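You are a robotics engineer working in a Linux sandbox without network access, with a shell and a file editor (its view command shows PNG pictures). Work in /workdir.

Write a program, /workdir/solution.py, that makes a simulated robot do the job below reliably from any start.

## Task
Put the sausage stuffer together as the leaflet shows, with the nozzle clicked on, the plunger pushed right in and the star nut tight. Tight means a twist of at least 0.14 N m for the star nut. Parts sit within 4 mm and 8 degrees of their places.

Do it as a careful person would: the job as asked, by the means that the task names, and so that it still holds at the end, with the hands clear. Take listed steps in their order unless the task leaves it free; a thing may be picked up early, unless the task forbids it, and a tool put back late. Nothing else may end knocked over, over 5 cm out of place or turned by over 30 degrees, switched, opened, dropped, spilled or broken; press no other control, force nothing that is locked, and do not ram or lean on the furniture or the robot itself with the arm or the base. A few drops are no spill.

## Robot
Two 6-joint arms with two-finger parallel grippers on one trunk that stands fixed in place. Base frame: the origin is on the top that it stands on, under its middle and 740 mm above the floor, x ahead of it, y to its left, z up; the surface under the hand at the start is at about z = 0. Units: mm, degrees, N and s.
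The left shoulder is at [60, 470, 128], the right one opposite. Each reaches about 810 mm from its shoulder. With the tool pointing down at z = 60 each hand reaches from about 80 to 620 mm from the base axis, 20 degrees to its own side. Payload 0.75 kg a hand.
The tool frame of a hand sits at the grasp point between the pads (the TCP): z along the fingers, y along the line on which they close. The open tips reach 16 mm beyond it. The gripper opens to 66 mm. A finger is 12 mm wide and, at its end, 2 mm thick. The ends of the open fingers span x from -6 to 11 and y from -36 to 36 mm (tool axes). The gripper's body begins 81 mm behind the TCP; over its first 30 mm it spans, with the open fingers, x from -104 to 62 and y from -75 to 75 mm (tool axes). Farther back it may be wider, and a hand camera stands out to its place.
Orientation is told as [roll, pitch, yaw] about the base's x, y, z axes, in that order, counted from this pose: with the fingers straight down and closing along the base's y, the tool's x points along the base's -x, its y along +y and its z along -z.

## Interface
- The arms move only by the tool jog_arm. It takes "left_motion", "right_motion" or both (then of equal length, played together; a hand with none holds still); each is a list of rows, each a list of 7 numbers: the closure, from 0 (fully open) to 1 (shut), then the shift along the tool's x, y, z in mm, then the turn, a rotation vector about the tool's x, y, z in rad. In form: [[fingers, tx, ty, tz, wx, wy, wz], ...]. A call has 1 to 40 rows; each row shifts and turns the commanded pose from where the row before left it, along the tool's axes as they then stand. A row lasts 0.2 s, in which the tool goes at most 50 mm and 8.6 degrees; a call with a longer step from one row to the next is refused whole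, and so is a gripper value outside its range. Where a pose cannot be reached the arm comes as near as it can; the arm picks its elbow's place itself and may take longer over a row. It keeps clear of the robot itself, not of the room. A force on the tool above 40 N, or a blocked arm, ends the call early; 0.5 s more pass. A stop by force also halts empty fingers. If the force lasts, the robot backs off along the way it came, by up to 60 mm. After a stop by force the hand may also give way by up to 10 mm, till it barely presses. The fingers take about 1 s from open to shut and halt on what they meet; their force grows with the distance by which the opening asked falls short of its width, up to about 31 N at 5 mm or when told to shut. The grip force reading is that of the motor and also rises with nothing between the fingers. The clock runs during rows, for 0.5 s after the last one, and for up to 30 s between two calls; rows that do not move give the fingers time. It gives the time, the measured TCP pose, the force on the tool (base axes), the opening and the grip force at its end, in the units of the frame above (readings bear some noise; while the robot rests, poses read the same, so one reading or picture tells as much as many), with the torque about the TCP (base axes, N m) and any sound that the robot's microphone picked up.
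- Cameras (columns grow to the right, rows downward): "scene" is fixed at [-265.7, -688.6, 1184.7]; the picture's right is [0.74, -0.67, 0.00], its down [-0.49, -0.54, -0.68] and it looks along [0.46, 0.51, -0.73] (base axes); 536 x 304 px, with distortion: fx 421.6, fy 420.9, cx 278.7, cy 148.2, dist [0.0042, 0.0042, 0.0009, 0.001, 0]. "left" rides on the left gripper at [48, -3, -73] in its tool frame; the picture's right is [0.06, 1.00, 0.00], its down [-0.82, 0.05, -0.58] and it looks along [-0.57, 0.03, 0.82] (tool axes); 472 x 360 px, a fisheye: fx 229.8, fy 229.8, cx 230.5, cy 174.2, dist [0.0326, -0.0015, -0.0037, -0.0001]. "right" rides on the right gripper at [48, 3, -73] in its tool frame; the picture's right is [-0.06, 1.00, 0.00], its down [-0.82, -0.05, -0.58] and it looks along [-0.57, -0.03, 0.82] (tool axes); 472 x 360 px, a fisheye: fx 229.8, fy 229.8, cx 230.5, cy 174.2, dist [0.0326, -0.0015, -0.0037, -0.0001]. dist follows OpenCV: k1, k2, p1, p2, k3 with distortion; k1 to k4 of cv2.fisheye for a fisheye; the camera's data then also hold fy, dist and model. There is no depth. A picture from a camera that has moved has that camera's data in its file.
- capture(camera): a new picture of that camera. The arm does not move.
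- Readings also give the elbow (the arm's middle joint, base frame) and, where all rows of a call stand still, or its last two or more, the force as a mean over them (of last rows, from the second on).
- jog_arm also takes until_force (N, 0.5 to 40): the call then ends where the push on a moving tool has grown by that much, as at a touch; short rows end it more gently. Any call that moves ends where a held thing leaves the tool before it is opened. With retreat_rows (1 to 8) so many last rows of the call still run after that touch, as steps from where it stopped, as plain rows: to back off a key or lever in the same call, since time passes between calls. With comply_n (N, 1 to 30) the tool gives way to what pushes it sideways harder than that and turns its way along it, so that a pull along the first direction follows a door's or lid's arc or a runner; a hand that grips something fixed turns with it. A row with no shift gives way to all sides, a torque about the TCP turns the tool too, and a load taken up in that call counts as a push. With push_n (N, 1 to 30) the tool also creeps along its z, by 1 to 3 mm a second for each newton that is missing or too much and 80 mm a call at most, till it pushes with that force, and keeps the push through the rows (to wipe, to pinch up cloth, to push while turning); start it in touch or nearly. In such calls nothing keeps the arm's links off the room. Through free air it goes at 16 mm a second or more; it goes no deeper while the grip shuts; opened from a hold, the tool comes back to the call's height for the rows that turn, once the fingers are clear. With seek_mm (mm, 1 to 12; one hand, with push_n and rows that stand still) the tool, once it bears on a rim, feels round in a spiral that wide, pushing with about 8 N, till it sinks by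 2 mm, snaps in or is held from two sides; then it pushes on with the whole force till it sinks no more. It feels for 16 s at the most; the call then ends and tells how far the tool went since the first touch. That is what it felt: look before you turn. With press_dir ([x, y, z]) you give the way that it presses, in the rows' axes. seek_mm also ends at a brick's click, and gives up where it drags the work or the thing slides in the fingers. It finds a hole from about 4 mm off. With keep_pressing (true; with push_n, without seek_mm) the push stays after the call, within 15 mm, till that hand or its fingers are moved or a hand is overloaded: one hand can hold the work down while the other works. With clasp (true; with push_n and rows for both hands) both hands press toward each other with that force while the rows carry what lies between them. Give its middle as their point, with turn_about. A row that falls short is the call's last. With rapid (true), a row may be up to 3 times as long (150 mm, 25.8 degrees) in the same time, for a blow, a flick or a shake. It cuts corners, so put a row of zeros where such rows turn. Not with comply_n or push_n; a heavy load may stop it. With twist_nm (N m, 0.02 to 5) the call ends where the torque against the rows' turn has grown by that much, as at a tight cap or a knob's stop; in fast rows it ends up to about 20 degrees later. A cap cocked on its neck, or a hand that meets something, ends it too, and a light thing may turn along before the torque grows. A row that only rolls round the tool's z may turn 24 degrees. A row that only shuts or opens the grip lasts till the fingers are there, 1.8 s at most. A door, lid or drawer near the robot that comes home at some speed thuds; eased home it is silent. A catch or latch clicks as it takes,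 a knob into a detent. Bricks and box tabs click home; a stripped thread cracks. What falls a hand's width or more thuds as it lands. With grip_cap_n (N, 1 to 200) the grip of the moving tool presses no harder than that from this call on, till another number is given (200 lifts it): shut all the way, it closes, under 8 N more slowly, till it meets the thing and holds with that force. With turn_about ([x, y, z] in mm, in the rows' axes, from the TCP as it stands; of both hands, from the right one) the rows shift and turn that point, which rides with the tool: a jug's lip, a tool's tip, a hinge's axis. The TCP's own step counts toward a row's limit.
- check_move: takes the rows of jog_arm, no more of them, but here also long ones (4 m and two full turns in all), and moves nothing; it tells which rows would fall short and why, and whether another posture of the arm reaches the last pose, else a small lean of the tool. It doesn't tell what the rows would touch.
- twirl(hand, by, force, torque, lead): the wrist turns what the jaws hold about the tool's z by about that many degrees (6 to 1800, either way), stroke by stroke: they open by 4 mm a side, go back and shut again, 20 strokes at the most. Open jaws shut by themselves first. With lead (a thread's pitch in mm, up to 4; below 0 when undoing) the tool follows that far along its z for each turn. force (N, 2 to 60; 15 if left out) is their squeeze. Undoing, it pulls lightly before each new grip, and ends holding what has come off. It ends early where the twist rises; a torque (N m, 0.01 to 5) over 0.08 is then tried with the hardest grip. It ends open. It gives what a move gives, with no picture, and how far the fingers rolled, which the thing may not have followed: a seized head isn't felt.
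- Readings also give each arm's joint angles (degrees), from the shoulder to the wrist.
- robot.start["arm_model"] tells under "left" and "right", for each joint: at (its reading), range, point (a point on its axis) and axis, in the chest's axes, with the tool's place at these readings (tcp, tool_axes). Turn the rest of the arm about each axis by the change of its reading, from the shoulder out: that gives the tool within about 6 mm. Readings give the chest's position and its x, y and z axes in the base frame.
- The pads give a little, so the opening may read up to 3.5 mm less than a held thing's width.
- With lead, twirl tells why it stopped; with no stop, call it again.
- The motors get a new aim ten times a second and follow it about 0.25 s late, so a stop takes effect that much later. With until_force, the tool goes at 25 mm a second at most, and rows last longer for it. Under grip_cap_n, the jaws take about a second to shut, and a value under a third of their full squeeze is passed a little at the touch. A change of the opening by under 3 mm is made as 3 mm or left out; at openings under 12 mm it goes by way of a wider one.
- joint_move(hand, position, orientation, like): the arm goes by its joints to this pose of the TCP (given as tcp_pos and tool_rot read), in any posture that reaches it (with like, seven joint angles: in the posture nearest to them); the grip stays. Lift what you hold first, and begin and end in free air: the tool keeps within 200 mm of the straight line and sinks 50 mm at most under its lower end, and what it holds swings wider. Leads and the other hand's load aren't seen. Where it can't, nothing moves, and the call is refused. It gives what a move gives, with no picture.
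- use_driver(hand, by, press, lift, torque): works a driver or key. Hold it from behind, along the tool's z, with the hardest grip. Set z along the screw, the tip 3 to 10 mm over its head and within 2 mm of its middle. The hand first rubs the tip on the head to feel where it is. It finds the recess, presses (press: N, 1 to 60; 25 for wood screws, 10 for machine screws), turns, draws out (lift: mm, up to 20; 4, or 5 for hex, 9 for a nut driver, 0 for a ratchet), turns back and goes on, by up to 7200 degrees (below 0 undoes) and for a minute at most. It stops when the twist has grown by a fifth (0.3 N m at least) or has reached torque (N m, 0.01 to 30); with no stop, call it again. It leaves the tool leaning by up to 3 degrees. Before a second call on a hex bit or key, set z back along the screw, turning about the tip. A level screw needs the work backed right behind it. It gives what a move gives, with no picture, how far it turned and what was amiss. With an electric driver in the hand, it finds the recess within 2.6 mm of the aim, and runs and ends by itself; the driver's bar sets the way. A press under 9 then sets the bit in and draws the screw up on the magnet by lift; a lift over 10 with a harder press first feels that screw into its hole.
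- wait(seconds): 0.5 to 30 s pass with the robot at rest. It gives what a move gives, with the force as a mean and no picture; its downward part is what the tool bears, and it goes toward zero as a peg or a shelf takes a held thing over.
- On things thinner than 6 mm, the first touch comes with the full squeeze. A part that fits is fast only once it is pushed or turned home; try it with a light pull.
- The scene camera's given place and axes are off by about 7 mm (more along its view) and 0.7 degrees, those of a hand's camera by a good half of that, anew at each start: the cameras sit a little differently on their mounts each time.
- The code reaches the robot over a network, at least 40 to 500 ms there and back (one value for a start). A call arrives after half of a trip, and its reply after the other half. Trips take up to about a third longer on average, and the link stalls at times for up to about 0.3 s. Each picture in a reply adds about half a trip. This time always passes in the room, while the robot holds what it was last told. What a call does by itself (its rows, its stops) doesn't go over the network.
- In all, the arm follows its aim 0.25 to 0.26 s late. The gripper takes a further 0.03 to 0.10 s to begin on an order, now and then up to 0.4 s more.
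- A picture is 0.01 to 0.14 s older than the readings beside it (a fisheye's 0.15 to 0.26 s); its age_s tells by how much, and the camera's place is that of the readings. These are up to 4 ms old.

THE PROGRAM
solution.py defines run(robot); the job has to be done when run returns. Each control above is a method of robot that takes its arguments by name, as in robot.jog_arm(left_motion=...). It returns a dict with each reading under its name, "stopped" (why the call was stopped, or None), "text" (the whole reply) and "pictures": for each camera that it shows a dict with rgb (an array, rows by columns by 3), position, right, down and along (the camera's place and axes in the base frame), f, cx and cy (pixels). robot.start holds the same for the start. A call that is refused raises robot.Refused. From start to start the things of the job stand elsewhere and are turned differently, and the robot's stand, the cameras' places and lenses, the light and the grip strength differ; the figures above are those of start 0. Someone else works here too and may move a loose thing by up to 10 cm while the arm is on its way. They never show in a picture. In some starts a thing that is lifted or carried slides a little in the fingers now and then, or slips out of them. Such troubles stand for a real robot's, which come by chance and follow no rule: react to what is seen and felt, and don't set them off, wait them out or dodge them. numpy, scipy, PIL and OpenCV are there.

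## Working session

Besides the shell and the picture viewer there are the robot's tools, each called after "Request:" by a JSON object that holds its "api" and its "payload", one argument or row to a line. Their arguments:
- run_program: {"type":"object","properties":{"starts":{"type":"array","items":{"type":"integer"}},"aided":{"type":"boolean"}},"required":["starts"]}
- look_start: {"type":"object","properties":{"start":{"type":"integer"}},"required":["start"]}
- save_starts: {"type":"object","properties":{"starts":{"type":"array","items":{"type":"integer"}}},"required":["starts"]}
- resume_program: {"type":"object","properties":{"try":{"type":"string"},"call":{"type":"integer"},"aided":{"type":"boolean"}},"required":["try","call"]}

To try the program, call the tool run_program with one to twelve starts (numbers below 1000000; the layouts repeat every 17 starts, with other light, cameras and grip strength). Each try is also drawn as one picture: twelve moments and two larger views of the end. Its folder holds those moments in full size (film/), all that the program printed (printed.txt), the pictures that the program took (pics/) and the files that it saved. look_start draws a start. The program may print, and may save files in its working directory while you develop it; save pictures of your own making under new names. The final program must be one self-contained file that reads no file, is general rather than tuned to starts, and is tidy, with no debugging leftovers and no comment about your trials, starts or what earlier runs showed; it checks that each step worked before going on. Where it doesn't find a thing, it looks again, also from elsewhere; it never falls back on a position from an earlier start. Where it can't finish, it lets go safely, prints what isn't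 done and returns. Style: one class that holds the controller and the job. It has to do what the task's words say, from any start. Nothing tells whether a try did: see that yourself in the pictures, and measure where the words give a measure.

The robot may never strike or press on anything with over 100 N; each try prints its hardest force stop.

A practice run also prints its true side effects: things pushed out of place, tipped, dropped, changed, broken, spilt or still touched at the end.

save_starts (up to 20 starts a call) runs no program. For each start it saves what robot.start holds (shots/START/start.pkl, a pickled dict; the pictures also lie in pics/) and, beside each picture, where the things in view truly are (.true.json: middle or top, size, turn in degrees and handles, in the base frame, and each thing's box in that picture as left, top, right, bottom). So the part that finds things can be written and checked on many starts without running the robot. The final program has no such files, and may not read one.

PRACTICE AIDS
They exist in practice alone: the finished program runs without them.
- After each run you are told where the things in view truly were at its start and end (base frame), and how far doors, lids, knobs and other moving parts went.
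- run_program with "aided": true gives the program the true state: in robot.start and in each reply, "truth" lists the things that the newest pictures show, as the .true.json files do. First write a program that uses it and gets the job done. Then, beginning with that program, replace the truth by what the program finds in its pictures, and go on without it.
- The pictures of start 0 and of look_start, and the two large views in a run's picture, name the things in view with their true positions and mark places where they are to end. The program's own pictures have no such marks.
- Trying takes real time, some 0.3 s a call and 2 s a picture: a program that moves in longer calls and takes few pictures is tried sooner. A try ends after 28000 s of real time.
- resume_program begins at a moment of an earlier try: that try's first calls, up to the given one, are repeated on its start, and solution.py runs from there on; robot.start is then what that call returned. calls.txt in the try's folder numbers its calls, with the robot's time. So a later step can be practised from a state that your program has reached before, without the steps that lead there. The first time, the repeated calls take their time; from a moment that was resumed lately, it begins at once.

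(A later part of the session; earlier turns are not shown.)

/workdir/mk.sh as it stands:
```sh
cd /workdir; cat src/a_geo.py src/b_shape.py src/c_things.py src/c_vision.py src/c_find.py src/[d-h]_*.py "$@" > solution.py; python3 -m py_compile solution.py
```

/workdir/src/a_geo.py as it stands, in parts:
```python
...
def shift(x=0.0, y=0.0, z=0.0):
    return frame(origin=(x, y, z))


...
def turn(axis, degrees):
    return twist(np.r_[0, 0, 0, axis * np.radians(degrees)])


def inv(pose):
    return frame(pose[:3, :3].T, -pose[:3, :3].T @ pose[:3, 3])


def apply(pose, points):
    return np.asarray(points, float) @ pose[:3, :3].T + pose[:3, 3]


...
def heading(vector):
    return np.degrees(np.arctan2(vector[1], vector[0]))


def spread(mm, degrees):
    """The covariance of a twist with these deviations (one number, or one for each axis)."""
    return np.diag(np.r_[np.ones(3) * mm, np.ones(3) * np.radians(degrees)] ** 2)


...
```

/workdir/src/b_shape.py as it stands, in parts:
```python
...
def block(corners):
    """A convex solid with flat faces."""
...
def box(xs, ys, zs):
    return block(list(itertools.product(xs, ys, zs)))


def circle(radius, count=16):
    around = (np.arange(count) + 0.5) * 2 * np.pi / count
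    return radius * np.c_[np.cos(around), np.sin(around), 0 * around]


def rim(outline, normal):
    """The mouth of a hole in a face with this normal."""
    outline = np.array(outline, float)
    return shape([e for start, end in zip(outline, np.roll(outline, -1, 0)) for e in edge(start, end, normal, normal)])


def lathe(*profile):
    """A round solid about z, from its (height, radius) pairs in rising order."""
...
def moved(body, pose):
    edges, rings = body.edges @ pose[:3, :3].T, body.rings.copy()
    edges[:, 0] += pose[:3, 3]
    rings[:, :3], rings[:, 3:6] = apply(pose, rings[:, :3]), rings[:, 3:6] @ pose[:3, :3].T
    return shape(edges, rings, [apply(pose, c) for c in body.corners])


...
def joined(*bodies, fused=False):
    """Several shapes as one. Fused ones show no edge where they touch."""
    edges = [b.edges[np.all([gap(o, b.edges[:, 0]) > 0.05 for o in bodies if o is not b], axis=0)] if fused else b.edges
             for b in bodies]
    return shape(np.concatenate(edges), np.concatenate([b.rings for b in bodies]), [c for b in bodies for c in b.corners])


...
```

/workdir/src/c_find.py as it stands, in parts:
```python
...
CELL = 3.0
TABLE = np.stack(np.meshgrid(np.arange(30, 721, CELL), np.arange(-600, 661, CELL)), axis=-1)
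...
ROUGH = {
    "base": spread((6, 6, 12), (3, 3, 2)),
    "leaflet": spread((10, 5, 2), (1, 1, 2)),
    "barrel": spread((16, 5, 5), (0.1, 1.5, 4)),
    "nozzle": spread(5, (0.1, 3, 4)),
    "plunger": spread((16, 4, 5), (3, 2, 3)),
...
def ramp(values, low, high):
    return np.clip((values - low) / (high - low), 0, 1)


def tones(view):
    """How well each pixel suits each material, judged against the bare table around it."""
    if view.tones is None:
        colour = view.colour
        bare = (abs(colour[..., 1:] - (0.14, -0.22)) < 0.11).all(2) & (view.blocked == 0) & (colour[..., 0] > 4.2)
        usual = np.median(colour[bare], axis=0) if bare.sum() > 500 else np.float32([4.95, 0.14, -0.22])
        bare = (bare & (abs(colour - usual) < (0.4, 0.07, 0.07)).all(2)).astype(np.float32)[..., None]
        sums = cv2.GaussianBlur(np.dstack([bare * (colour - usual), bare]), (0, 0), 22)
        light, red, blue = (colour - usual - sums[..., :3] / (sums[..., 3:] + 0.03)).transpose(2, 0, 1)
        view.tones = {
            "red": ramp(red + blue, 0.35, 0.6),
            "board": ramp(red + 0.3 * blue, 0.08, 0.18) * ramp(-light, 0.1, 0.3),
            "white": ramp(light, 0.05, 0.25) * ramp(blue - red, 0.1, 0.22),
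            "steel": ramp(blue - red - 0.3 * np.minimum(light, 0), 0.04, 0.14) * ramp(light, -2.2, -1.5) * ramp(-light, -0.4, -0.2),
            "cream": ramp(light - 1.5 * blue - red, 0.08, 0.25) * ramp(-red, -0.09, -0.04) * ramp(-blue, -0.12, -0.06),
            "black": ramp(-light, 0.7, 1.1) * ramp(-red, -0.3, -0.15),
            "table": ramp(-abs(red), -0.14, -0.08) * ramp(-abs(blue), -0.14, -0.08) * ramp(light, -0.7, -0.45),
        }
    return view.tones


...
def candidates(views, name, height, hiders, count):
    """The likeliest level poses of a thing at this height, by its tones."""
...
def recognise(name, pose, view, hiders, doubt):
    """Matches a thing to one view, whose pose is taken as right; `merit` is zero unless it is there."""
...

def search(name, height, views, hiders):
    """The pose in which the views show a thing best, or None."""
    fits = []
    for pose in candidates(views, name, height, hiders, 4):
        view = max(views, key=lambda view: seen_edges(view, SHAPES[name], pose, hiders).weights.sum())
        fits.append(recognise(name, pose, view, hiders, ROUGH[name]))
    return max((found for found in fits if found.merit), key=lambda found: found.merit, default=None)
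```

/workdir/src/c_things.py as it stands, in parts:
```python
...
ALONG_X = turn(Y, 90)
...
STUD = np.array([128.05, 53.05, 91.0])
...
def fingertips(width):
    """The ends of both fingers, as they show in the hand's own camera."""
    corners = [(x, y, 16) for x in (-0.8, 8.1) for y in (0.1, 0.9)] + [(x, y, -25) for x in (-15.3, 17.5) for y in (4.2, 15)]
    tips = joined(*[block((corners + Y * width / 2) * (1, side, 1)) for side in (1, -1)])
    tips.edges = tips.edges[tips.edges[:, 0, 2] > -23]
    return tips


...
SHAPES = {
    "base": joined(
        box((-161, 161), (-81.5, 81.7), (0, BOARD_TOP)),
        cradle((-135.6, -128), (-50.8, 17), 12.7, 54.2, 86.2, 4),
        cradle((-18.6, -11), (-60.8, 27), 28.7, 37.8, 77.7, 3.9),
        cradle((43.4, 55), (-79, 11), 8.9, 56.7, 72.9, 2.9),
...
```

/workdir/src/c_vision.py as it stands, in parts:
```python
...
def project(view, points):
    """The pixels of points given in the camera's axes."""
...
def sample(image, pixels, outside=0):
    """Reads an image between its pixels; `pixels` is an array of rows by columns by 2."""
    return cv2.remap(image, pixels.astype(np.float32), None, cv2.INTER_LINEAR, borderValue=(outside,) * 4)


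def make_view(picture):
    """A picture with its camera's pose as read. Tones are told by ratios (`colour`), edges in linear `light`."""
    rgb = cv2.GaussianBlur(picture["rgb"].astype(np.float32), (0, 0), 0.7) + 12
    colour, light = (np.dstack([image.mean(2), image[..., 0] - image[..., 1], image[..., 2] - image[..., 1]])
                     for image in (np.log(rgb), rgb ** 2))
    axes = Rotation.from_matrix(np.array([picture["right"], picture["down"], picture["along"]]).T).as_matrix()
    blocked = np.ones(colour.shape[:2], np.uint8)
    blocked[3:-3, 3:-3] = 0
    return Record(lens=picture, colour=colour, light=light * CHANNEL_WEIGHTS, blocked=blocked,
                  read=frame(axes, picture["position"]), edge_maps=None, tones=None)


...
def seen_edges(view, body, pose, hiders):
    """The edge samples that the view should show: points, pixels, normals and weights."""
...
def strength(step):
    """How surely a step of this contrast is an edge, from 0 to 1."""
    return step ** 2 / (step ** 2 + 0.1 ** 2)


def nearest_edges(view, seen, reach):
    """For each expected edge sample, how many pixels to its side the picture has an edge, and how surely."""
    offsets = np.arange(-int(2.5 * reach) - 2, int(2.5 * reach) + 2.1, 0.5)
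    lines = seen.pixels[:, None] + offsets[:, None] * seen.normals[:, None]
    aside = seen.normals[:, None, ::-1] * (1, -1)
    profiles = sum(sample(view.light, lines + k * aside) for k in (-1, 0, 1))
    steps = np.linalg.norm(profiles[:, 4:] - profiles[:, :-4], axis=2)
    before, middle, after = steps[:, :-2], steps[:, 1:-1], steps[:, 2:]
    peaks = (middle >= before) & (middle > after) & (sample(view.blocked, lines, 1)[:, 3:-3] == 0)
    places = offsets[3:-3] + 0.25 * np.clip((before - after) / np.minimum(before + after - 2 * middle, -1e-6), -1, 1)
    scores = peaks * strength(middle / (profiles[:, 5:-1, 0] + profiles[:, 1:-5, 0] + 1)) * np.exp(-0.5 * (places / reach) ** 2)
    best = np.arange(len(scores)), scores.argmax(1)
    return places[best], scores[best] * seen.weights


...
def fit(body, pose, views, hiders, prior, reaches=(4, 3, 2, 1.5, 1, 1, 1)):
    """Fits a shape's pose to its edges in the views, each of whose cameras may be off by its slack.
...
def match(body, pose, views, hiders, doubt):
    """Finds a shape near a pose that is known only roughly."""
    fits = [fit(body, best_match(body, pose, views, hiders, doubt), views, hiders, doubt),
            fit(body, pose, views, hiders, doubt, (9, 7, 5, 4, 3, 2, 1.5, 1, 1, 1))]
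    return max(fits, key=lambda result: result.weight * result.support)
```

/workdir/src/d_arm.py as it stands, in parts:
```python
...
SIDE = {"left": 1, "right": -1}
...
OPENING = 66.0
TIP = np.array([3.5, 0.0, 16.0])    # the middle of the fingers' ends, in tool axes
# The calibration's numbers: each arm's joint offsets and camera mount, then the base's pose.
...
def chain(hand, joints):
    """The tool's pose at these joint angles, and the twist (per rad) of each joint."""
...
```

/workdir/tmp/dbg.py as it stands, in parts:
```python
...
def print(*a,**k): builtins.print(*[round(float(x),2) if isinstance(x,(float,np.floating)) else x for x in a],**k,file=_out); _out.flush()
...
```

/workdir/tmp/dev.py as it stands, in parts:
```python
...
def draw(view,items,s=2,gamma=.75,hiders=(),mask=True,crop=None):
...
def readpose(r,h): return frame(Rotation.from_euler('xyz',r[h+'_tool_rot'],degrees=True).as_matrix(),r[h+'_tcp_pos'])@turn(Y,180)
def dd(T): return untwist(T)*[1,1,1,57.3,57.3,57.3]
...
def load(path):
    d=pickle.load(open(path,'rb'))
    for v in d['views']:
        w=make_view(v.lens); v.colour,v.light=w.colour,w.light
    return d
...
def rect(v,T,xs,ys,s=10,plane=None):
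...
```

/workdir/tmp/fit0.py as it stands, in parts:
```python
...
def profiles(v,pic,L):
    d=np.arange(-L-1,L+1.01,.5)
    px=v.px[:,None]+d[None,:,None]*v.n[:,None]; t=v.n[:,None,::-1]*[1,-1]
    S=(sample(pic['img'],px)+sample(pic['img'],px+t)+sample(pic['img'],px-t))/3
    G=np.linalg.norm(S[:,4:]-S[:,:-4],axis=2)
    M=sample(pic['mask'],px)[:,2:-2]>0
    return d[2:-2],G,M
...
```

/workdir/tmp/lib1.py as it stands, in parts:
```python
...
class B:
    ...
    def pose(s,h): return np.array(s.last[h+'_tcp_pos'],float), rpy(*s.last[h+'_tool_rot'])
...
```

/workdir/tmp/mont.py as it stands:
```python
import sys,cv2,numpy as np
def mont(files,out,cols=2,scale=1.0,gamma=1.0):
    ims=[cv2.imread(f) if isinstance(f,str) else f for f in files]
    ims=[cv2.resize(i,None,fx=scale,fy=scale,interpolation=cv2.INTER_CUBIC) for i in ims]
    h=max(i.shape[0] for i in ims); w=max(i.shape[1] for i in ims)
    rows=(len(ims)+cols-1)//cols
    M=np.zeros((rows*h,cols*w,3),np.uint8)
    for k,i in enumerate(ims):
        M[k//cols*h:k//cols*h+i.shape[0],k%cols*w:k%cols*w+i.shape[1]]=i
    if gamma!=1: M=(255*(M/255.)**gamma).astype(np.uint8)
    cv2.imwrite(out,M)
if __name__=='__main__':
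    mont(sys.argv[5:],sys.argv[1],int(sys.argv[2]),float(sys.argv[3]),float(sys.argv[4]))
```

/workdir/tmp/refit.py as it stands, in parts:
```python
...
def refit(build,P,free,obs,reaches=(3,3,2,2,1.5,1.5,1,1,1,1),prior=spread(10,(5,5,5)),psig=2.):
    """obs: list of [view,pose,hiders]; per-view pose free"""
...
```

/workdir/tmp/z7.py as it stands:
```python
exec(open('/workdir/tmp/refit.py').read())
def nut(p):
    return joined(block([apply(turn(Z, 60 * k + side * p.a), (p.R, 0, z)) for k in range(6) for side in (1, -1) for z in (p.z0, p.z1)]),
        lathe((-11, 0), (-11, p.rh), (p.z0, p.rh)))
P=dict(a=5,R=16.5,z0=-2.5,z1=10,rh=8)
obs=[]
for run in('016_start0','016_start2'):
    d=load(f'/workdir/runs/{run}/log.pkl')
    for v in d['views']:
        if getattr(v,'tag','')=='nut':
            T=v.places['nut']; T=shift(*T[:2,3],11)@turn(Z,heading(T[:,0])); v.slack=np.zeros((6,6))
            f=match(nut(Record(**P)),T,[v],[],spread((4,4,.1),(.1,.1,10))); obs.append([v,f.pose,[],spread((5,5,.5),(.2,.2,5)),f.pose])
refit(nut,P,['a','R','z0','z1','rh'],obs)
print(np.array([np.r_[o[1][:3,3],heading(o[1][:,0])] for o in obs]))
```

View /workdir/tmp/a.png

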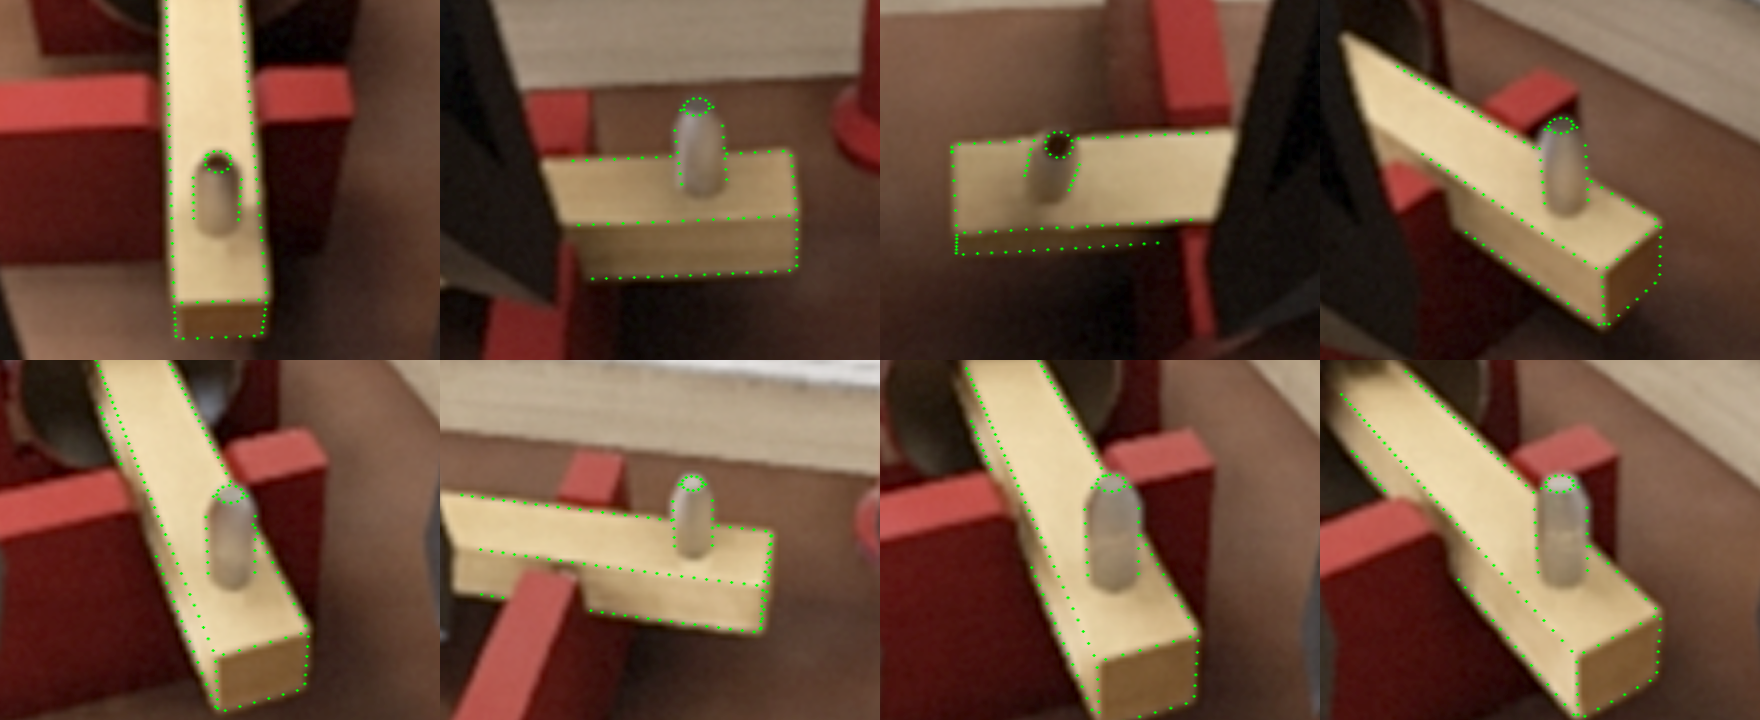

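```bash
cd /workdir; python3 - <<'E'
p='src/c_vision.py'; s=open(p).read()
s=s.replace("rgb ** 2))","rgb ** 1.5))").replace("edges in linear `light`","edges by `light`")
s=s.replace("strength(middle / (profiles[:, 5:-1, 0] + profiles[:, 1:-5, 0] + 1))","strength(1.3 * middle / (profiles[:, 5:-1, 0] + profiles[:, 1:-5, 0] + 1))")
open(p,'w').write(s)
E
python3 tmp/z10.py 0 | grep -v "^support\|^ 0\."| cut -c1-700; python3 tmp/z8.py|head -1; python3 tmp/z7.py | head -1; python3 tmp/z5.py | head -1; python3 tmp/z11.py | tail -2
cat > tmp/z12.py <<'E'
exec(open('/workdir/tmp/refit.py').read())
def nozzle(p): return moved(lathe((-42.5, 0), (-42.5, p.r0), (p.x1, p.r1), (p.x2, p.R), (42.5, p.R), (42.5, 0)), ALONG_X)
P=dict(r0=8,x1=-1.3,r1=10,x2=18,R=17.2); obs=[]
def tips(p):
    corners = [(x, y, 16) for x in (p.xa, p.xb) for y in (p.y0, p.y1)] + [(x, y, -25) for x in (p.xc, p.xd) for y in (p.y2, p.y3)]
    t = joined(*[block((corners + Y * 33) * (1, side, 1)) for side in (1, -1)])
    t.edges = t.edges[t.edges[:, 0, 2] > -23]; return t
Q=dict(xa=-.8,xb=8.1,y0=.1,y1=.9,xc=-15.3,xd=17.5,y2=4.2,y3=15); fo=[]
for run in('016_start0','016_start2','016_start4','013_start9','015_start0'):
    d=load(f'/workdir/runs/{run}/log.pkl')
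    for v in d['views']:
        v.slack=np.zeros((6,6))
        if 'nozzle' in dict(getattr(v,'fits',[])): obs.append([v,v.pose@dict(v.fits)['nozzle'],[]])
    for v in d['views'][:15:2]:
        w=make_view(v.lens); w.pose=inv(chain(v.hand,v.joints)[0])@w.read; w.slack=np.zeros((6,6))
        f=match(fingertips(v.reading[v.hand+'_grip_width']),np.eye(4),[w],[],spread(4,.2)); print(run,v.hand,'%.2f'%f.support,dd(f.pose)); fo.append([w,f.pose,[],spread(3,.1)])
refit(nozzle,P,list(P),obs)
E
python3 tmp/z12.py
```

```text
by=-16.83(0.07) bt=17.20(0.16) y1=81.36(0.13) a0=-135.75(0.10) a1=-128.04(0.09) aw=33.83(0.07) as_=12.73(0.09) af=53.45(0.25) at=85.40(0.22) ab=3.89(0.16) c0=-18.80(0.09) c1=-11.00(0.09) cw=43.80(0.07) cs=28.78(0.08) cf=37.18(0.20) ct=77.02(0.21) cb=3.79(0.17) g0=43.23(0.10) g1=54.98(0.09) gy0=-78.79(0.09) gy1=10.98(0.14) gs=8.90(0.09) gf=56.14(0.27) gt=72.35(0.19) gb=2.94(0.14) fr=17.32(0.10) ft=22.68(0.27) pr=11.70(0.07) pt=72.43(0.24) sr=3.44(0.11) st=90.61(0.33) sx=127.94(0.09) sy=53.14(0.14)
rms [0.46 0.4  0.46 0.15 0.11 0.05] [436.18  42.67   2.49]
rms [0.59 0.43 0.36 0.09 0.11 0.07] [438.08 142.16   2.57]
rms [0.65 0.3  0.41 0.15 0.13 0.06] [340.57  46.97   2.53]
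rms [0.58 0.68 0.54 0.2  0.17 0.06] [443.87  48.24   1.97]
c=3.79(0.42) x1=59.95(0.57) t=3.04(0.09) x2=124.42(0.78) hw=10.92(0.11) hz0=-4.88(0.44) hz1=4.06(0.33) r=4.71(0.14) h=-110.47(0.29) s0=-48.08(0.37) s1=-14.24(0.43) sw=4.89(0.09)
a=3.21(0.49) R=17.07(0.12) z0=-2.24(0.65) z1=10.14(0.56) rh=8.55(0.65)
rs=11.64(0.18) b0=-63.51(0.18) b1=-61.29(0.17) rb=15.00(0.21) rn=11.96(0.07) s0=-51.42(0.16) r1=25.94(0.14) s1=-49.40(0.17) R=27.92(0.06) f0=47.31(0.18) f1=50.28(0.20) f2=50.28(0.21) RF=32.97(0.07) rh=8.78(0.40)
r0=19.35(1.62) h1=-104.30(1.03) R=23.48(0.26) h2=-82.07(0.92) w=7.75(0.10) t=7.49(0.19) pr=3.84(0.15) p1=22.57(1.24) p2=25.80(0.53) pr2=2.04(0.14) px=92.61(0.37)
support [0.85 0.89 0.89 0.87 0.85 0.93 0.88 0.9  0.81 0.86 0.79 0.88 0.88 0.84 0.84 0.85 0.86 0.88]
016_start0 left 0.69 [-6.31  1.09  6.52 -0.05  0.01 -0.15]
016_start0 left 0.69 [-5.95  1.13  6.82 -0.22 -0.07 -0.39]
016_start0 left 0.70 [-6.08  1.05  6.75 -0.07  0.11 -0.08]
016_start0 left 0.70 [-7.01  0.57  7.68  0.22  0.08  0.11]
016_start0 right 0.69 [ 4.68 -0.38  2.67 -0.28  0.32 -0.05]
016_start0 right 0.72 [ 4.66 -1.52  3.03 -0.3   0.36 -0.05]
016_start0 right 0.70 [ 4.79 -0.73  2.65  0.26  0.22  0.26]
016_start0 right 0.71 [ 4.66 -1.01  2.79 -0.1   0.16  0.15]
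016_start2 left 0.67 [-4.12  1.59  5.51  0.12 -0.37 -0.05]
016_start2 left 0.68 [-4.23  1.25  5.08 -0.27  0.2   0.09]
016_start2 left 0.69 [-3.45  1.57  5.92 -0.17  0.32 -0.25]
016_start2 left 0.69 [-4.12  1.31  5.99 -0.29  0.14  0.02]
016_start2 right 0.67 [ 1.32  1.54 -2.66 -0.02 -0.03 -0.37]
016_start2 right 0.65 [ 1.46  2.76 -1.92  0.12  0.06 -0.18]
016_start2 right 0.68 [ 1.59  2.19 -2.59  0.06  0.05 -0.39]
016_start2 right 0.67 [ 1.45  2.15 -2.82 -0.12 -0.   -0.43]
016_start4 left 0.69 [-4.19 -2.27 -0.84 -0.03 -0.07  0.09]
016_start4 left 0.67 [-4.11 -1.85 -0.95 -0.05 -0.06  0.1 ]
016_start4 left 0.67 [-4.05 -2.01 -0.59 -0.05 -0.08  0.08]
016_start4 left 0.69 [-4.33 -2.22 -0.61 -0.03 -0.19  0.13]
016_start4 right 0.67 [-1.84  3.46  2.79  0.26  0.01  0.17]
016_start4 right 0.71 [-0.2   3.58  3.29 -0.05  0.03  0.09]
016_start4 right 0.65 [-0.73  3.69  3.66  0.25 -0.28  0.29]
016_start4 right 0.69 [ 0.12  3.34  3.47 -0.02  0.07  0.04]
013_start9 left 0.71 [-1.81  4.43  7.79 -0.04  0.18 -0.03]
013_start9 left 0.72 [-1.53  3.79  7.51  0.15  0.37  0.02]
013_start9 left 0.71 [-1.5   4.46  7.47 -0.09  0.24  0.01]
013_start9 left 0.66 [-1.72  4.01  7.68 -0.2   0.67 -0.15]
013_start9 right 0.61 [-1.18  0.17 -3.96 -0.17  0.04  0.4 ]
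013_start9 right 0.68 [-5.19 -1.29  5.45  0.1   0.09 -0.2 ]
013_start9 right 0.66 [-4.69 -2.09  5.39  0.23  0.08 -0.22]
013_start9 right 0.69 [-5.15 -2.01  6.23  0.35 -0.01 -0.27]
015_start0 left 0.70 [-6.43  0.95  6.82 -0.3  -0.03 -0.26]
015_start0 left 0.71 [-5.83  0.75  6.63  0.59  0.03  0.07]
015_start0 left 0.69 [-6.01  1.14  6.96 -0.05  0.12 -0.12]
015_start0 left 0.67 [-6.36  0.68  7.75 -0.36  0.06 -0.21]
015_start0 right 0.71 [ 4.7  -0.42  2.79  0.29  0.29  0.33]
015_start0 right 0.69 [ 4.66 -1.69  3.12 -0.17  0.43 -0.09]
015_start0 right 0.70 [ 4.86 -0.44  2.67  0.16  0.3   0.19]
015_start0 right 0.74 [ 4.69 -1.35  2.85 -0.1   0.19  0.12]
r0=7.88(0.20) x1=-1.85(0.80) r1=9.40(0.16) x2=18.34(0.53) R=16.93(0.27)
support [0.88 0.91 0.93 0.9  0.92 0.94 0.94 0.96 0.96 0.96 0.94 0.93 0.93 0.97 0.88 0.92 0.92 0.93]
```

```bash
cd /workdir; cat > tmp/z13.py <<'E'
exec(open('/workdir/tmp/refit.py').read())
def tips(p):
    corners = [(x, y, 16) for x in (p.xa, p.xb) for y in (p.y0, p.y1)] + [(x, y, -25) for x in (p.xc, p.xd) for y in (p.y2, p.y3)]
    t = joined(*[block((corners + Y * 33) * (1, side, 1)) for side in (1, -1)])
    t.edges = t.edges[t.edges[:, 0, 2] > -23]; return t
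Q=dict(xa=-.8,xb=8.1,y0=.1,y1=.9,xc=-15.3,xd=17.5,y2=4.2,y3=15); fo=[]
for st in range(17):
    r=pickle.load(open(f'shots/{st}/start.pkl','rb'))
    for h in SIDE:
        w=make_view(r['pictures'][h]); w.pose=inv(readpose(r,h))@w.read; w.slack=np.zeros((6,6))
        f=match(fingertips(r[h+'_grip_width']),np.eye(4),[w],[],spread(4,.2)); fo.append([w,f.pose,[],spread(3.5,.2),np.eye(4)]); w.sup=f.support
M=np.array([dd(o[1]) for o in fo]); print(M.mean(0),M.std(0),np.array([o[0].sup for o in fo]))
if __name__=='__main__':
    B=tips(Record(**Q))
    mont([draw(o[0],[(B,o[1])],6,crop=(apply(o[1],(5,s*36,0)),(45,50)),mask=False,gamma=.5) for o in fo[4:7] for s in(1,-1)],'tmp/a.png',3)
E
python3 tmp/z13.py
```

```text
[-0.3   0.26  2.54  0.01  0.02  0.01] [4.09 2.87 4.12 0.2  0.17 0.24] [0.68 0.71 0.67 0.7  0.7  0.67 0.66 0.69 0.66 0.69 0.68 0.68 0.72 0.7  0.67 0.7  0.67 0.66 0.69 0.67 0.67 0.69 0.69 0.69 0.67 0.67 0.62 0.65 0.68 0.72 0.68 0.68 0.71 0.71]
```

View /workdir/tmp/a.png

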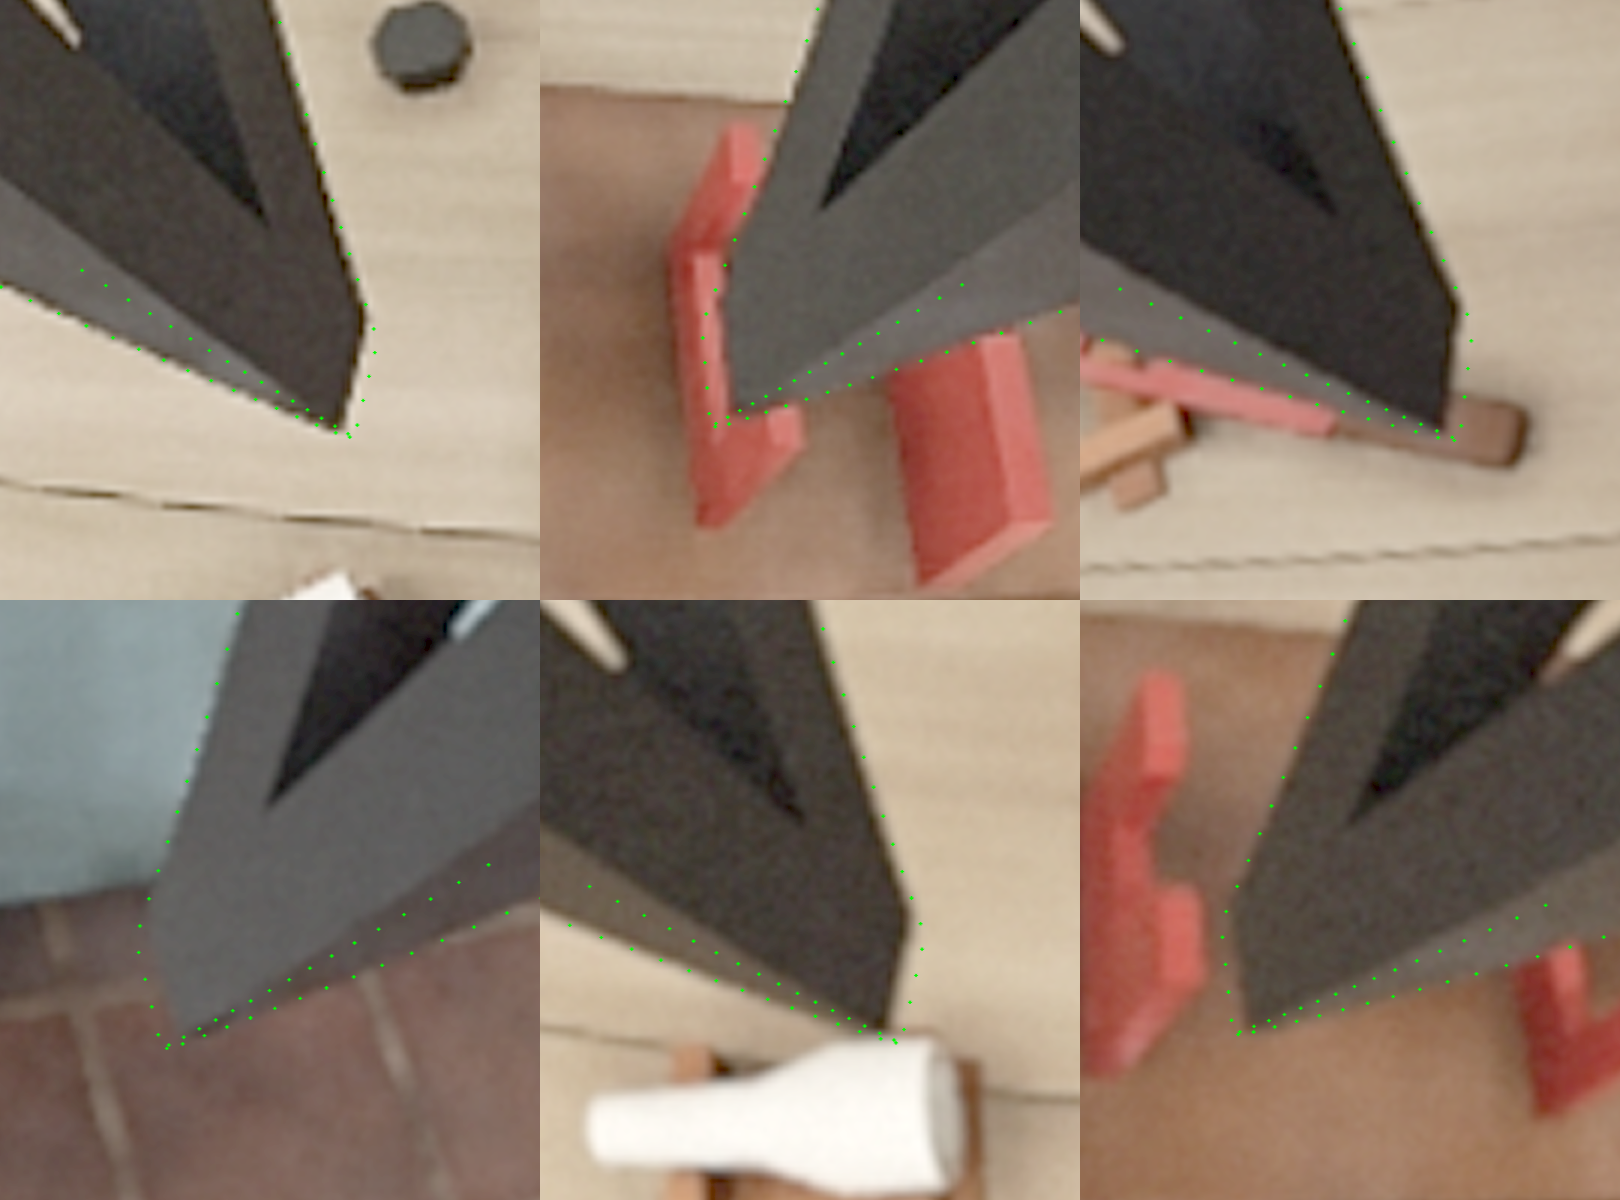

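```bash
cd /workdir; cat > tmp/z14.py <<'E'
__name__='x'
exec(open('/workdir/tmp/z13.py').read())
def tips(p):
    corners = [(x, y, 16) for x in (p.xa, p.xb) for y in (p.y0, p.y1)] + [(p.xc,p.y2,-25),(p.xc,p.y2+5,-25),(p.xd,p.y4,-25),(p.xd,p.y3,-25)]
    t = joined(*[block((corners + Y * 33) * (1, side, 1)) for side in (1, -1)])
    t.edges = t.edges[t.edges[:, 0, 2] > -23]; return t
Q=dict(xa=-.8,xb=8.1,y0=.1,y1=.9,xc=-15.3,xd=17.5,y2=4.2,y3=21,y4=4.2)
for o in fo: o[1]=shift(z=-2)@o[1]
refit(tips,Q,['xa','xb','y1','xc','xd','y2','y3','y4'],fo,reaches=(3,3,2,2,1.5,1.5,1,1,1,1))
M=np.array([dd(o[1]) for o in fo]); print(M.mean(0),M.std(0))
B=tips(Record(**Q))
mont([draw(o[0],[(B,o[1])],4,crop=(apply(o[1],(5,s*40,-5)),(60,60)),mask=False,gamma=.5) for o in fo[4:7] for s in(1,-1)],'tmp/a.png',3)
E
python3 tmp/z14.py
```

```text
[-0.3   0.26  2.54  0.01  0.02  0.01] [4.09 2.87 4.12 0.2  0.17 0.24] [0.68 0.71 0.67 0.7  0.7  0.67 0.66 0.69 0.66 0.69 0.68 0.68 0.72 0.7  0.67 0.7  0.67 0.66 0.69 0.67 0.67 0.69 0.69 0.69 0.67 0.67 0.62 0.65 0.68 0.72 0.68 0.68 0.71 0.71]
xa=-0.92(0.55) xb=9.35(0.53) y1=-0.34(0.15) xc=-14.65(0.92) xd=16.53(0.57) y2=3.21(0.44) y3=21.67(0.89) y4=4.48(0.48)
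support [0.9  0.91 0.86 0.89 0.9  0.88 0.88 0.88 0.88 0.9  0.9  0.84 0.88 0.88 0.92 0.91 0.88 0.86 0.87 0.89 0.89 0.86 0.9  0.91 0.74 0.89 0.85 0.9  0.9  0.9  0.9  0.85 0.89 0.92]
[ 0.07  0.22 -1.44  0.04  0.   -0.04] [4.01 2.8  3.88 0.12 0.06 0.21]
```

View /workdir/tmp/a.png

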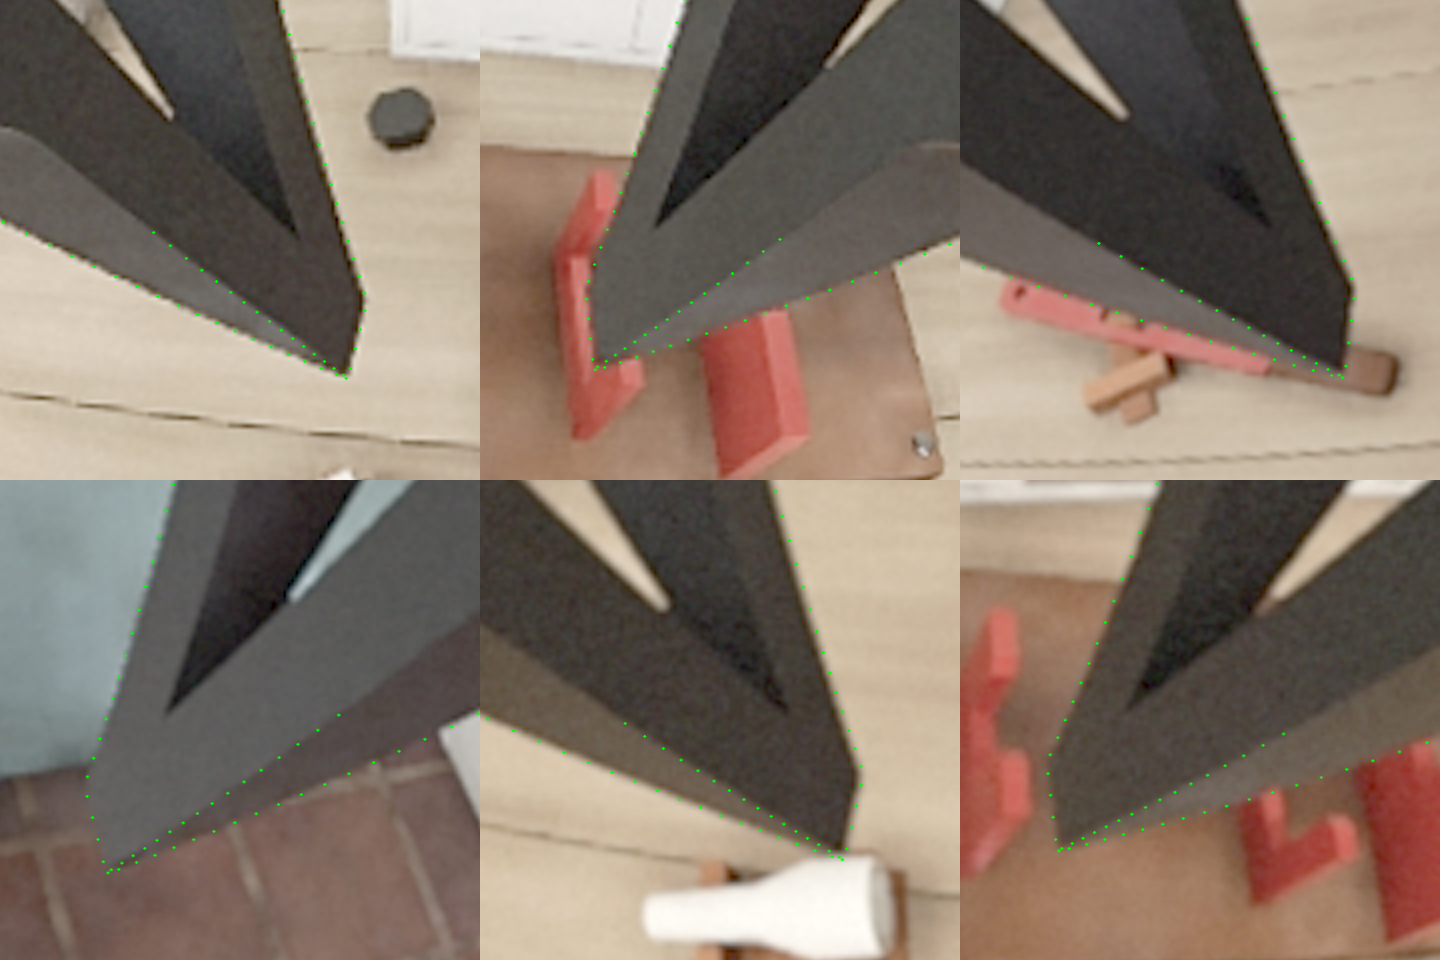

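```bash
cd /workdir; sed -i 's/y0=.1,y1=.9,xc=-15.3,xd=17.5,y2=4.2,y3=21/y0=0,y1=.2,xc=-15.3,xd=17.5,y2=4.2,y3=21/; s/\[.xa.,.xb.,.y1.,/["xa","xb",/' tmp/z14.py; python3 tmp/z14.py | tail -3 | cut -c1-200
cat > tmp/z15.py <<'E'
exec(open('/workdir/tmp/refit.py').read())
ims=[]
for run in('016_start0','016_start2'):
    d=load(f'/workdir/runs/{run}/log.pkl')
    for v in d['views']:
        if hasattr(v,'from_base'):
            p=apply(inv(v.from_base),STUD); px=project(v,p)
            if np.linalg.norm(p)<175 and 20<px[0]<450 and 25<px[1]<335 and not v.blocked[int(px[1]),int(px[0])]:
                v.slack=np.zeros((6,6)); T=fit(SHAPES['base'],v.pose@inv(v.from_base),[v],[],spread(2,1)).pose
                im=rect(v,T@shift(*STUD[:2])@turn(Y,-90),(65,100),(-12,12),s=12); ims.append(np.ascontiguousarray(np.rot90(im))); print(v.n,np.linalg.norm(p))
mont(ims[:12],'tmp/a.png',6)
E
python3 tmp/z15.py
```

```text
xa=-1.33(0.52) xb=9.10(0.52) xc=-14.79(0.92) xd=16.31(0.56) y2=3.40(0.43) y3=21.73(0.89) y4=4.61(0.48)
support [0.9  0.91 0.86 0.89 0.9  0.88 0.88 0.87 0.87 0.9  0.9  0.84 0.88 0.88 0.92 0.9  0.88 0.86 0.87 0.89 0.89 0.86 0.91 0.91 0.73 0.89 0.85 0.91 0.89 0.89 0.91 0.85 0.89 0.92]
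[-0.02  0.23 -0.54  0.04  0.   -0.04] [4.04 2.81 3.91 0.12 0.05 0.21]
52 145.08366549177646
53 111.40538067172574
56 127.86522285795897
58 122.20132732906725
59 145.44690928392453
61 133.48506482313277
52 137.8623038907634
53 111.70063039053392
56 118.73606293480599
58 105.64412168150666
59 148.0258992601605
61 136.89978488991025
```

View /workdir/tmp/a.png

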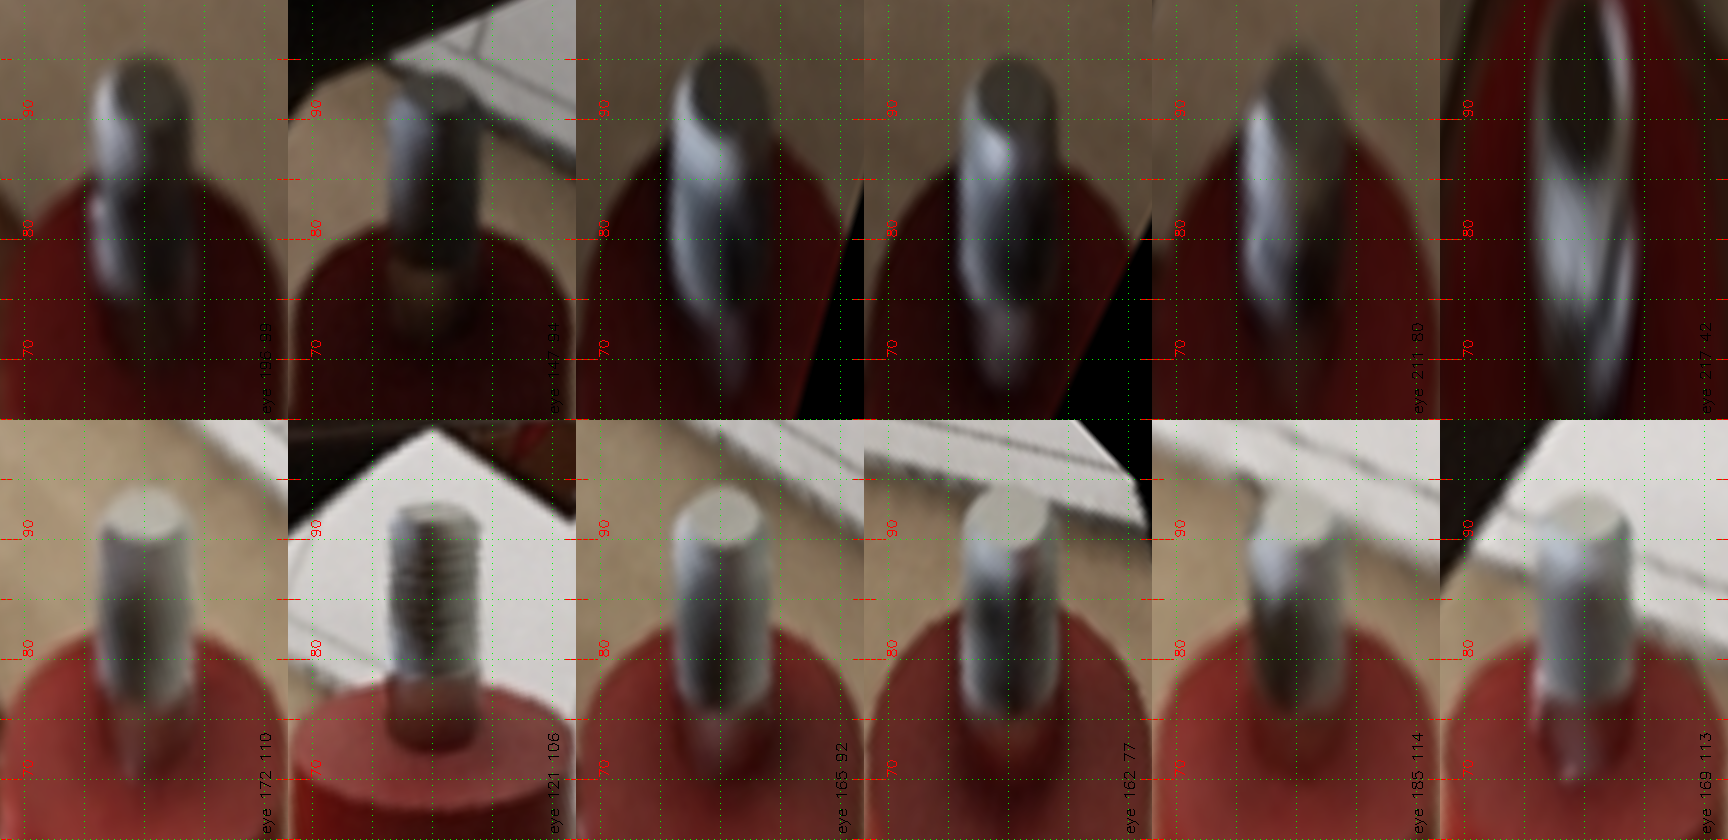

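```bash
cd /workdir; cp -r src tmp/src_old; cat > src/c_things.py <<'E'


# ---------------------------------------------------------------- the things
# The base's x runs along the barrel toward the lever's post. Each long part has its x the same way
# as it lies on the base, but the lever, whose x runs from its hole to its handle.

ALONG_X = turn(Y, 90)
BASE_HEIGHT = 2.5    # of the board's lower edge over the table
BOARD_TOP, POST_TOP = 17.2, 72.4
BORE_Y, BORE_Z = -16.85, 65.2
STUD = np.array([128.0, 53.1, 91.7])    # its tip
PIN = np.array([92.6, 0.0, 0.0])    # on the plunger
HOLE = np.array([-110.5, 0.0, -3.0])    # in the lever, at its lower face
HUB = np.array([0.0, 0.0, -11.0])    # the nut's lower end
PITCH = 1.25


def cradle(xs, ys, slot, floor, top, bevel):
    """A plate that stands on the board, with a slot about the barrel's axis."""
    ears = [block([(x, y, z) for x in xs for y, z in ((end, floor), (end, top), (BORE_Y + side * slot, floor),
                                                      (BORE_Y + side * slot, top - bevel), (BORE_Y + side * (slot + bevel), top))])
            for side, end in zip((-1, 1), ys)]
    return joined(box(xs, ys, (BOARD_TOP, floor)), *ears, fused=True)


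def finger(side):
    """A finger's hull in tool axes when the grip is shut."""
    corners = [(-1.3, 0, 16), (9.1, 0, 16), (-1.3, 1.5, 16), (9.1, 1.5, 16), (-6.5, 0, 0), (12, 0, 0),
               (-25, 7, -53), (19.5, 5.8, -38), (17, 21.7, -25), (27, 6.6, -56), (27, 28, -56), (-25, 24, -56),
               (-25, 8, -81), (-25, 30, -81), (27, 8, -81), (27, 30, -81)]
    return block(np.array(corners) * (1, side, 1))


def fingertips(width):
    """The ends of both fingers, as they show in the hand's own camera."""
    corners = [(x, y, 16) for x in (-1.3, 9.1) for y in (0, 0.2)]
    corners += [(-14.8, 3.4, -25), (-14.8, 8.4, -25), (16.3, 4.6, -25), (16.3, 21.7, -25)]
    tips = joined(*[block((corners + Y * width / 2) * (1, side, 1)) for side in (1, -1)])
    tips.edges = tips.edges[tips.edges[:, 0, 2] > -23]
    return tips


FINGERS = {side: finger(side) for side in (1, -1)}
GRIPPER_BODY = box((-40, 62), (-75, 75), (-200, -81))
FINGER_POINTS = FINGERS[1].edges[::2, 0]
BODY_POINTS = np.array([(x, y, z) for x in np.linspace(-104, 62, 9) for y in np.linspace(-75, 75, 9) for z in (-81, -111)]
                       + [(x, y, -62) for x in (35, 62) for y in (-15, 0, 15)])
SLOT = [(x, side * y, 0) for side in (1, -1) for x, y in ((-48.1, 4.9), (-17.2, 4.9), (-14.2, 1.8))[::side]]
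SHAPES = {
    "base": joined(
        box((-161, 161), (-81.5, 81.4), (0, BOARD_TOP)),
        cradle((-135.75, -128.05), (-50.7, 17), 12.7, 53.5, 85.4, 3.9),
        cradle((-18.8, -11), (-60.65, 26.95), 28.8, 37.2, 77, 3.8),
        cradle((43.2, 55), (-78.8, 11), 8.9, 56.1, POST_TOP, 2.9),
        moved(lathe((BOARD_TOP, 0), (BOARD_TOP, 17.3), (22.7, 17.3), (22.7, 11.7), (POST_TOP, 11.7), (POST_TOP, 3.7),
                    (STUD[2] - 0.5, 3.7), (STUD[2] - 0.5, 0)), shift(*STUD[:2]))),
    "leaflet": block([(x, y, z) for x in (-215, 215) for y, z in ((0, 0), (40, 0), (165, 268), (193, 250))]),
    "barrel": moved(joined(
        lathe((-78, 0), (-78, 10), (-76.3, 11.65), (-63.5, 11.65), (-63.5, 15), (-61.3, 15), (-61.3, 12), (-51.4, 12), (-51.4, 25.9),
              (-49.4, 27.9), (47.3, 27.9), (50.2, 33), (53.4, 33), (53.4, 27.9), (78, 27.9), (78, 0)),
        rim(circle(8.8, 20) - 78 * Z, -Z), rim(circle(25, 60) + 78 * Z, Z)), ALONG_X),
    "nozzle": moved(lathe((-42.5, 0), (-42.5, 7.9), (-1.8, 9.4), (18.3, 16.95), (42.5, 16.95), (42.5, 0)), ALONG_X),
    "plunger": joined(
        moved(lathe((-108, 0), (-108, 19.4), (-104.3, 23.5), (-82, 23.5), (-82, 0)), ALONG_X),
        box((-82, 108), (-7.75, 7.75), (-7.5, 7.5)),
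        moved(lathe((7.5, 3.85), (22.6, 3.85), (25.8, 2), (25.8, 0)), shift(*PIN))),
    "lever": joined(
        block([(x, side * y, z) for x, y in ((-124.5, 8.2), (-120.7, 12), (60, 12)) for side in (1, -1) for z in (-3, 3)]),
        box((60, 124.4), (-10.9, 10.9), (-5, 4.1)),
        *[rim(np.array(points) + side * 3 * Z, side * Z) for side in (1, -1) for points in (circle(4.7, 12) + HOLE * X, SLOT)]),
    "nut": joined(
        block([apply(turn(Z, 60 * k + side * 3.2), (17.05, 0, z)) for k in range(6) for side in (1, -1) for z in (-2.2, 10.1)]),
        lathe((HUB[2], 0), (HUB[2], 8.5), (-2.2, 8.5))),
}
# For each part: the heights at which it is looked for (on its rest, on the table), its width in the
# grip, how far the fingers open for it, where along it and facing which way it is taken, how far the
# fingertips reach below its middle, and the lean that suits the hand.
PARTS = {
    "barrel": Record(heights=(41, 30), width=55, gape=66, spots=(0,), yaws=(0,), depth=10, lean=10, round=True),
    "nozzle": Record(heights=(30, 16), width=33, gape=56, spots=(23,), yaws=(0,), depth=7, lean=20, round=True),
    "plunger": Record(heights=(30, 18), width=15, gape=40, spots=(15, 0, 28), yaws=(180,), depth=11, lean=20, round=False),
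    "lever": Record(heights=(7, 18), width=23, gape=40, spots=(5, 15, -5, 25, -15, 35, -25), yaws=(180,), depth=4.3, lean=5, round=False),
    "nut": Record(heights=(11,), width=28, gape=50, spots=(0,), yaws=range(0, 360, 60), depth=3.5, lean=15, round=False),
}


def lever_seat(pin):
    """Where the lever lies on the base when the plunger's pin stands at this point."""
    return shift(*STUD[:2], POST_TOP) @ turn(Z, heading(pin - STUD)) @ shift(*-HOLE)


SEATS = {"barrel": shift(-75.9, BORE_Y, BORE_Z), "nozzle": shift(-180.5, BORE_Y, BORE_Z), "plunger": shift(-16, BORE_Y, BORE_Z - 0.7),
         "nut": shift(*STUD[:2], POST_TOP + 6) @ shift(*-HUB)}
SEATS["lever"] = lever_seat(apply(SEATS["plunger"], PIN))
E
python3 - <<'E'
p='/workdir/src/c_find.py'; s=open(p).read()
s=s.replace('''            "table": ramp(''','''            "wood": ramp(red + 0.3 * blue, 0.12, 0.2) * ramp(-red - blue, -0.45, -0.3),
            "table": ramp(''')
old=s[s.index('def search'):]
s=s.replace(old,'''def search(name, heights, views, hiders):
    """The pose in which the views show a thing best, or None."""
    fits = []
    for height in heights:
        for pose in candidates(views, name, height, hiders, 4):
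            view = max(views, key=lambda view: seen_edges(view, SHAPES[name], pose, hiders).weights.sum())
            fits.append(recognise(name, pose, view, hiders, ROUGH[name]))
    return max((found for found in fits if found.merit), key=lambda found: found.merit, default=None)


def plan_at(plan, points):
    """Reads a top view at these points of the table."""
    return sample(plan, (np.atleast_2d(points)[None, :, :2] - TABLE[0, 0]) / CELL)[0]
''')
open(p,'w').write(s)
p='/workdir/src/d_arm.py'; s=open(p).read()
s=s.replace("TIP = np.array([3.5,","TIP = np.array([4.0,")
open(p,'w').write(s)
E
cat > tmp/z16.py <<'E'
exec(open('/workdir/tmp/dev.py').read())
ims=[]
for run,ks in(('016_start0',(16,41,15)),('016_start2',(16,41,15)),('016_start4',(16,19,15)),('013_start9',(16,19,15))):
    d=load(f'/workdir/runs/{run}/log.pkl')
    for k in ks:
        v=d['views'][k]; t=tones(v)
        im=draw(v,[],1,mask=False); w=(t['wood']*(v.blocked==0))[::-1,::-1]; tb=(t['table']*(v.blocked==0))[::-1,::-1]
        im=(im*.5+np.dstack([tb*90,w*0,w*127])).astype(np.uint8); ims.append(im)
mont(ims,'tmp/a.png',3)
E
python3 tmp/z16.py
```

```text
(no output)
```

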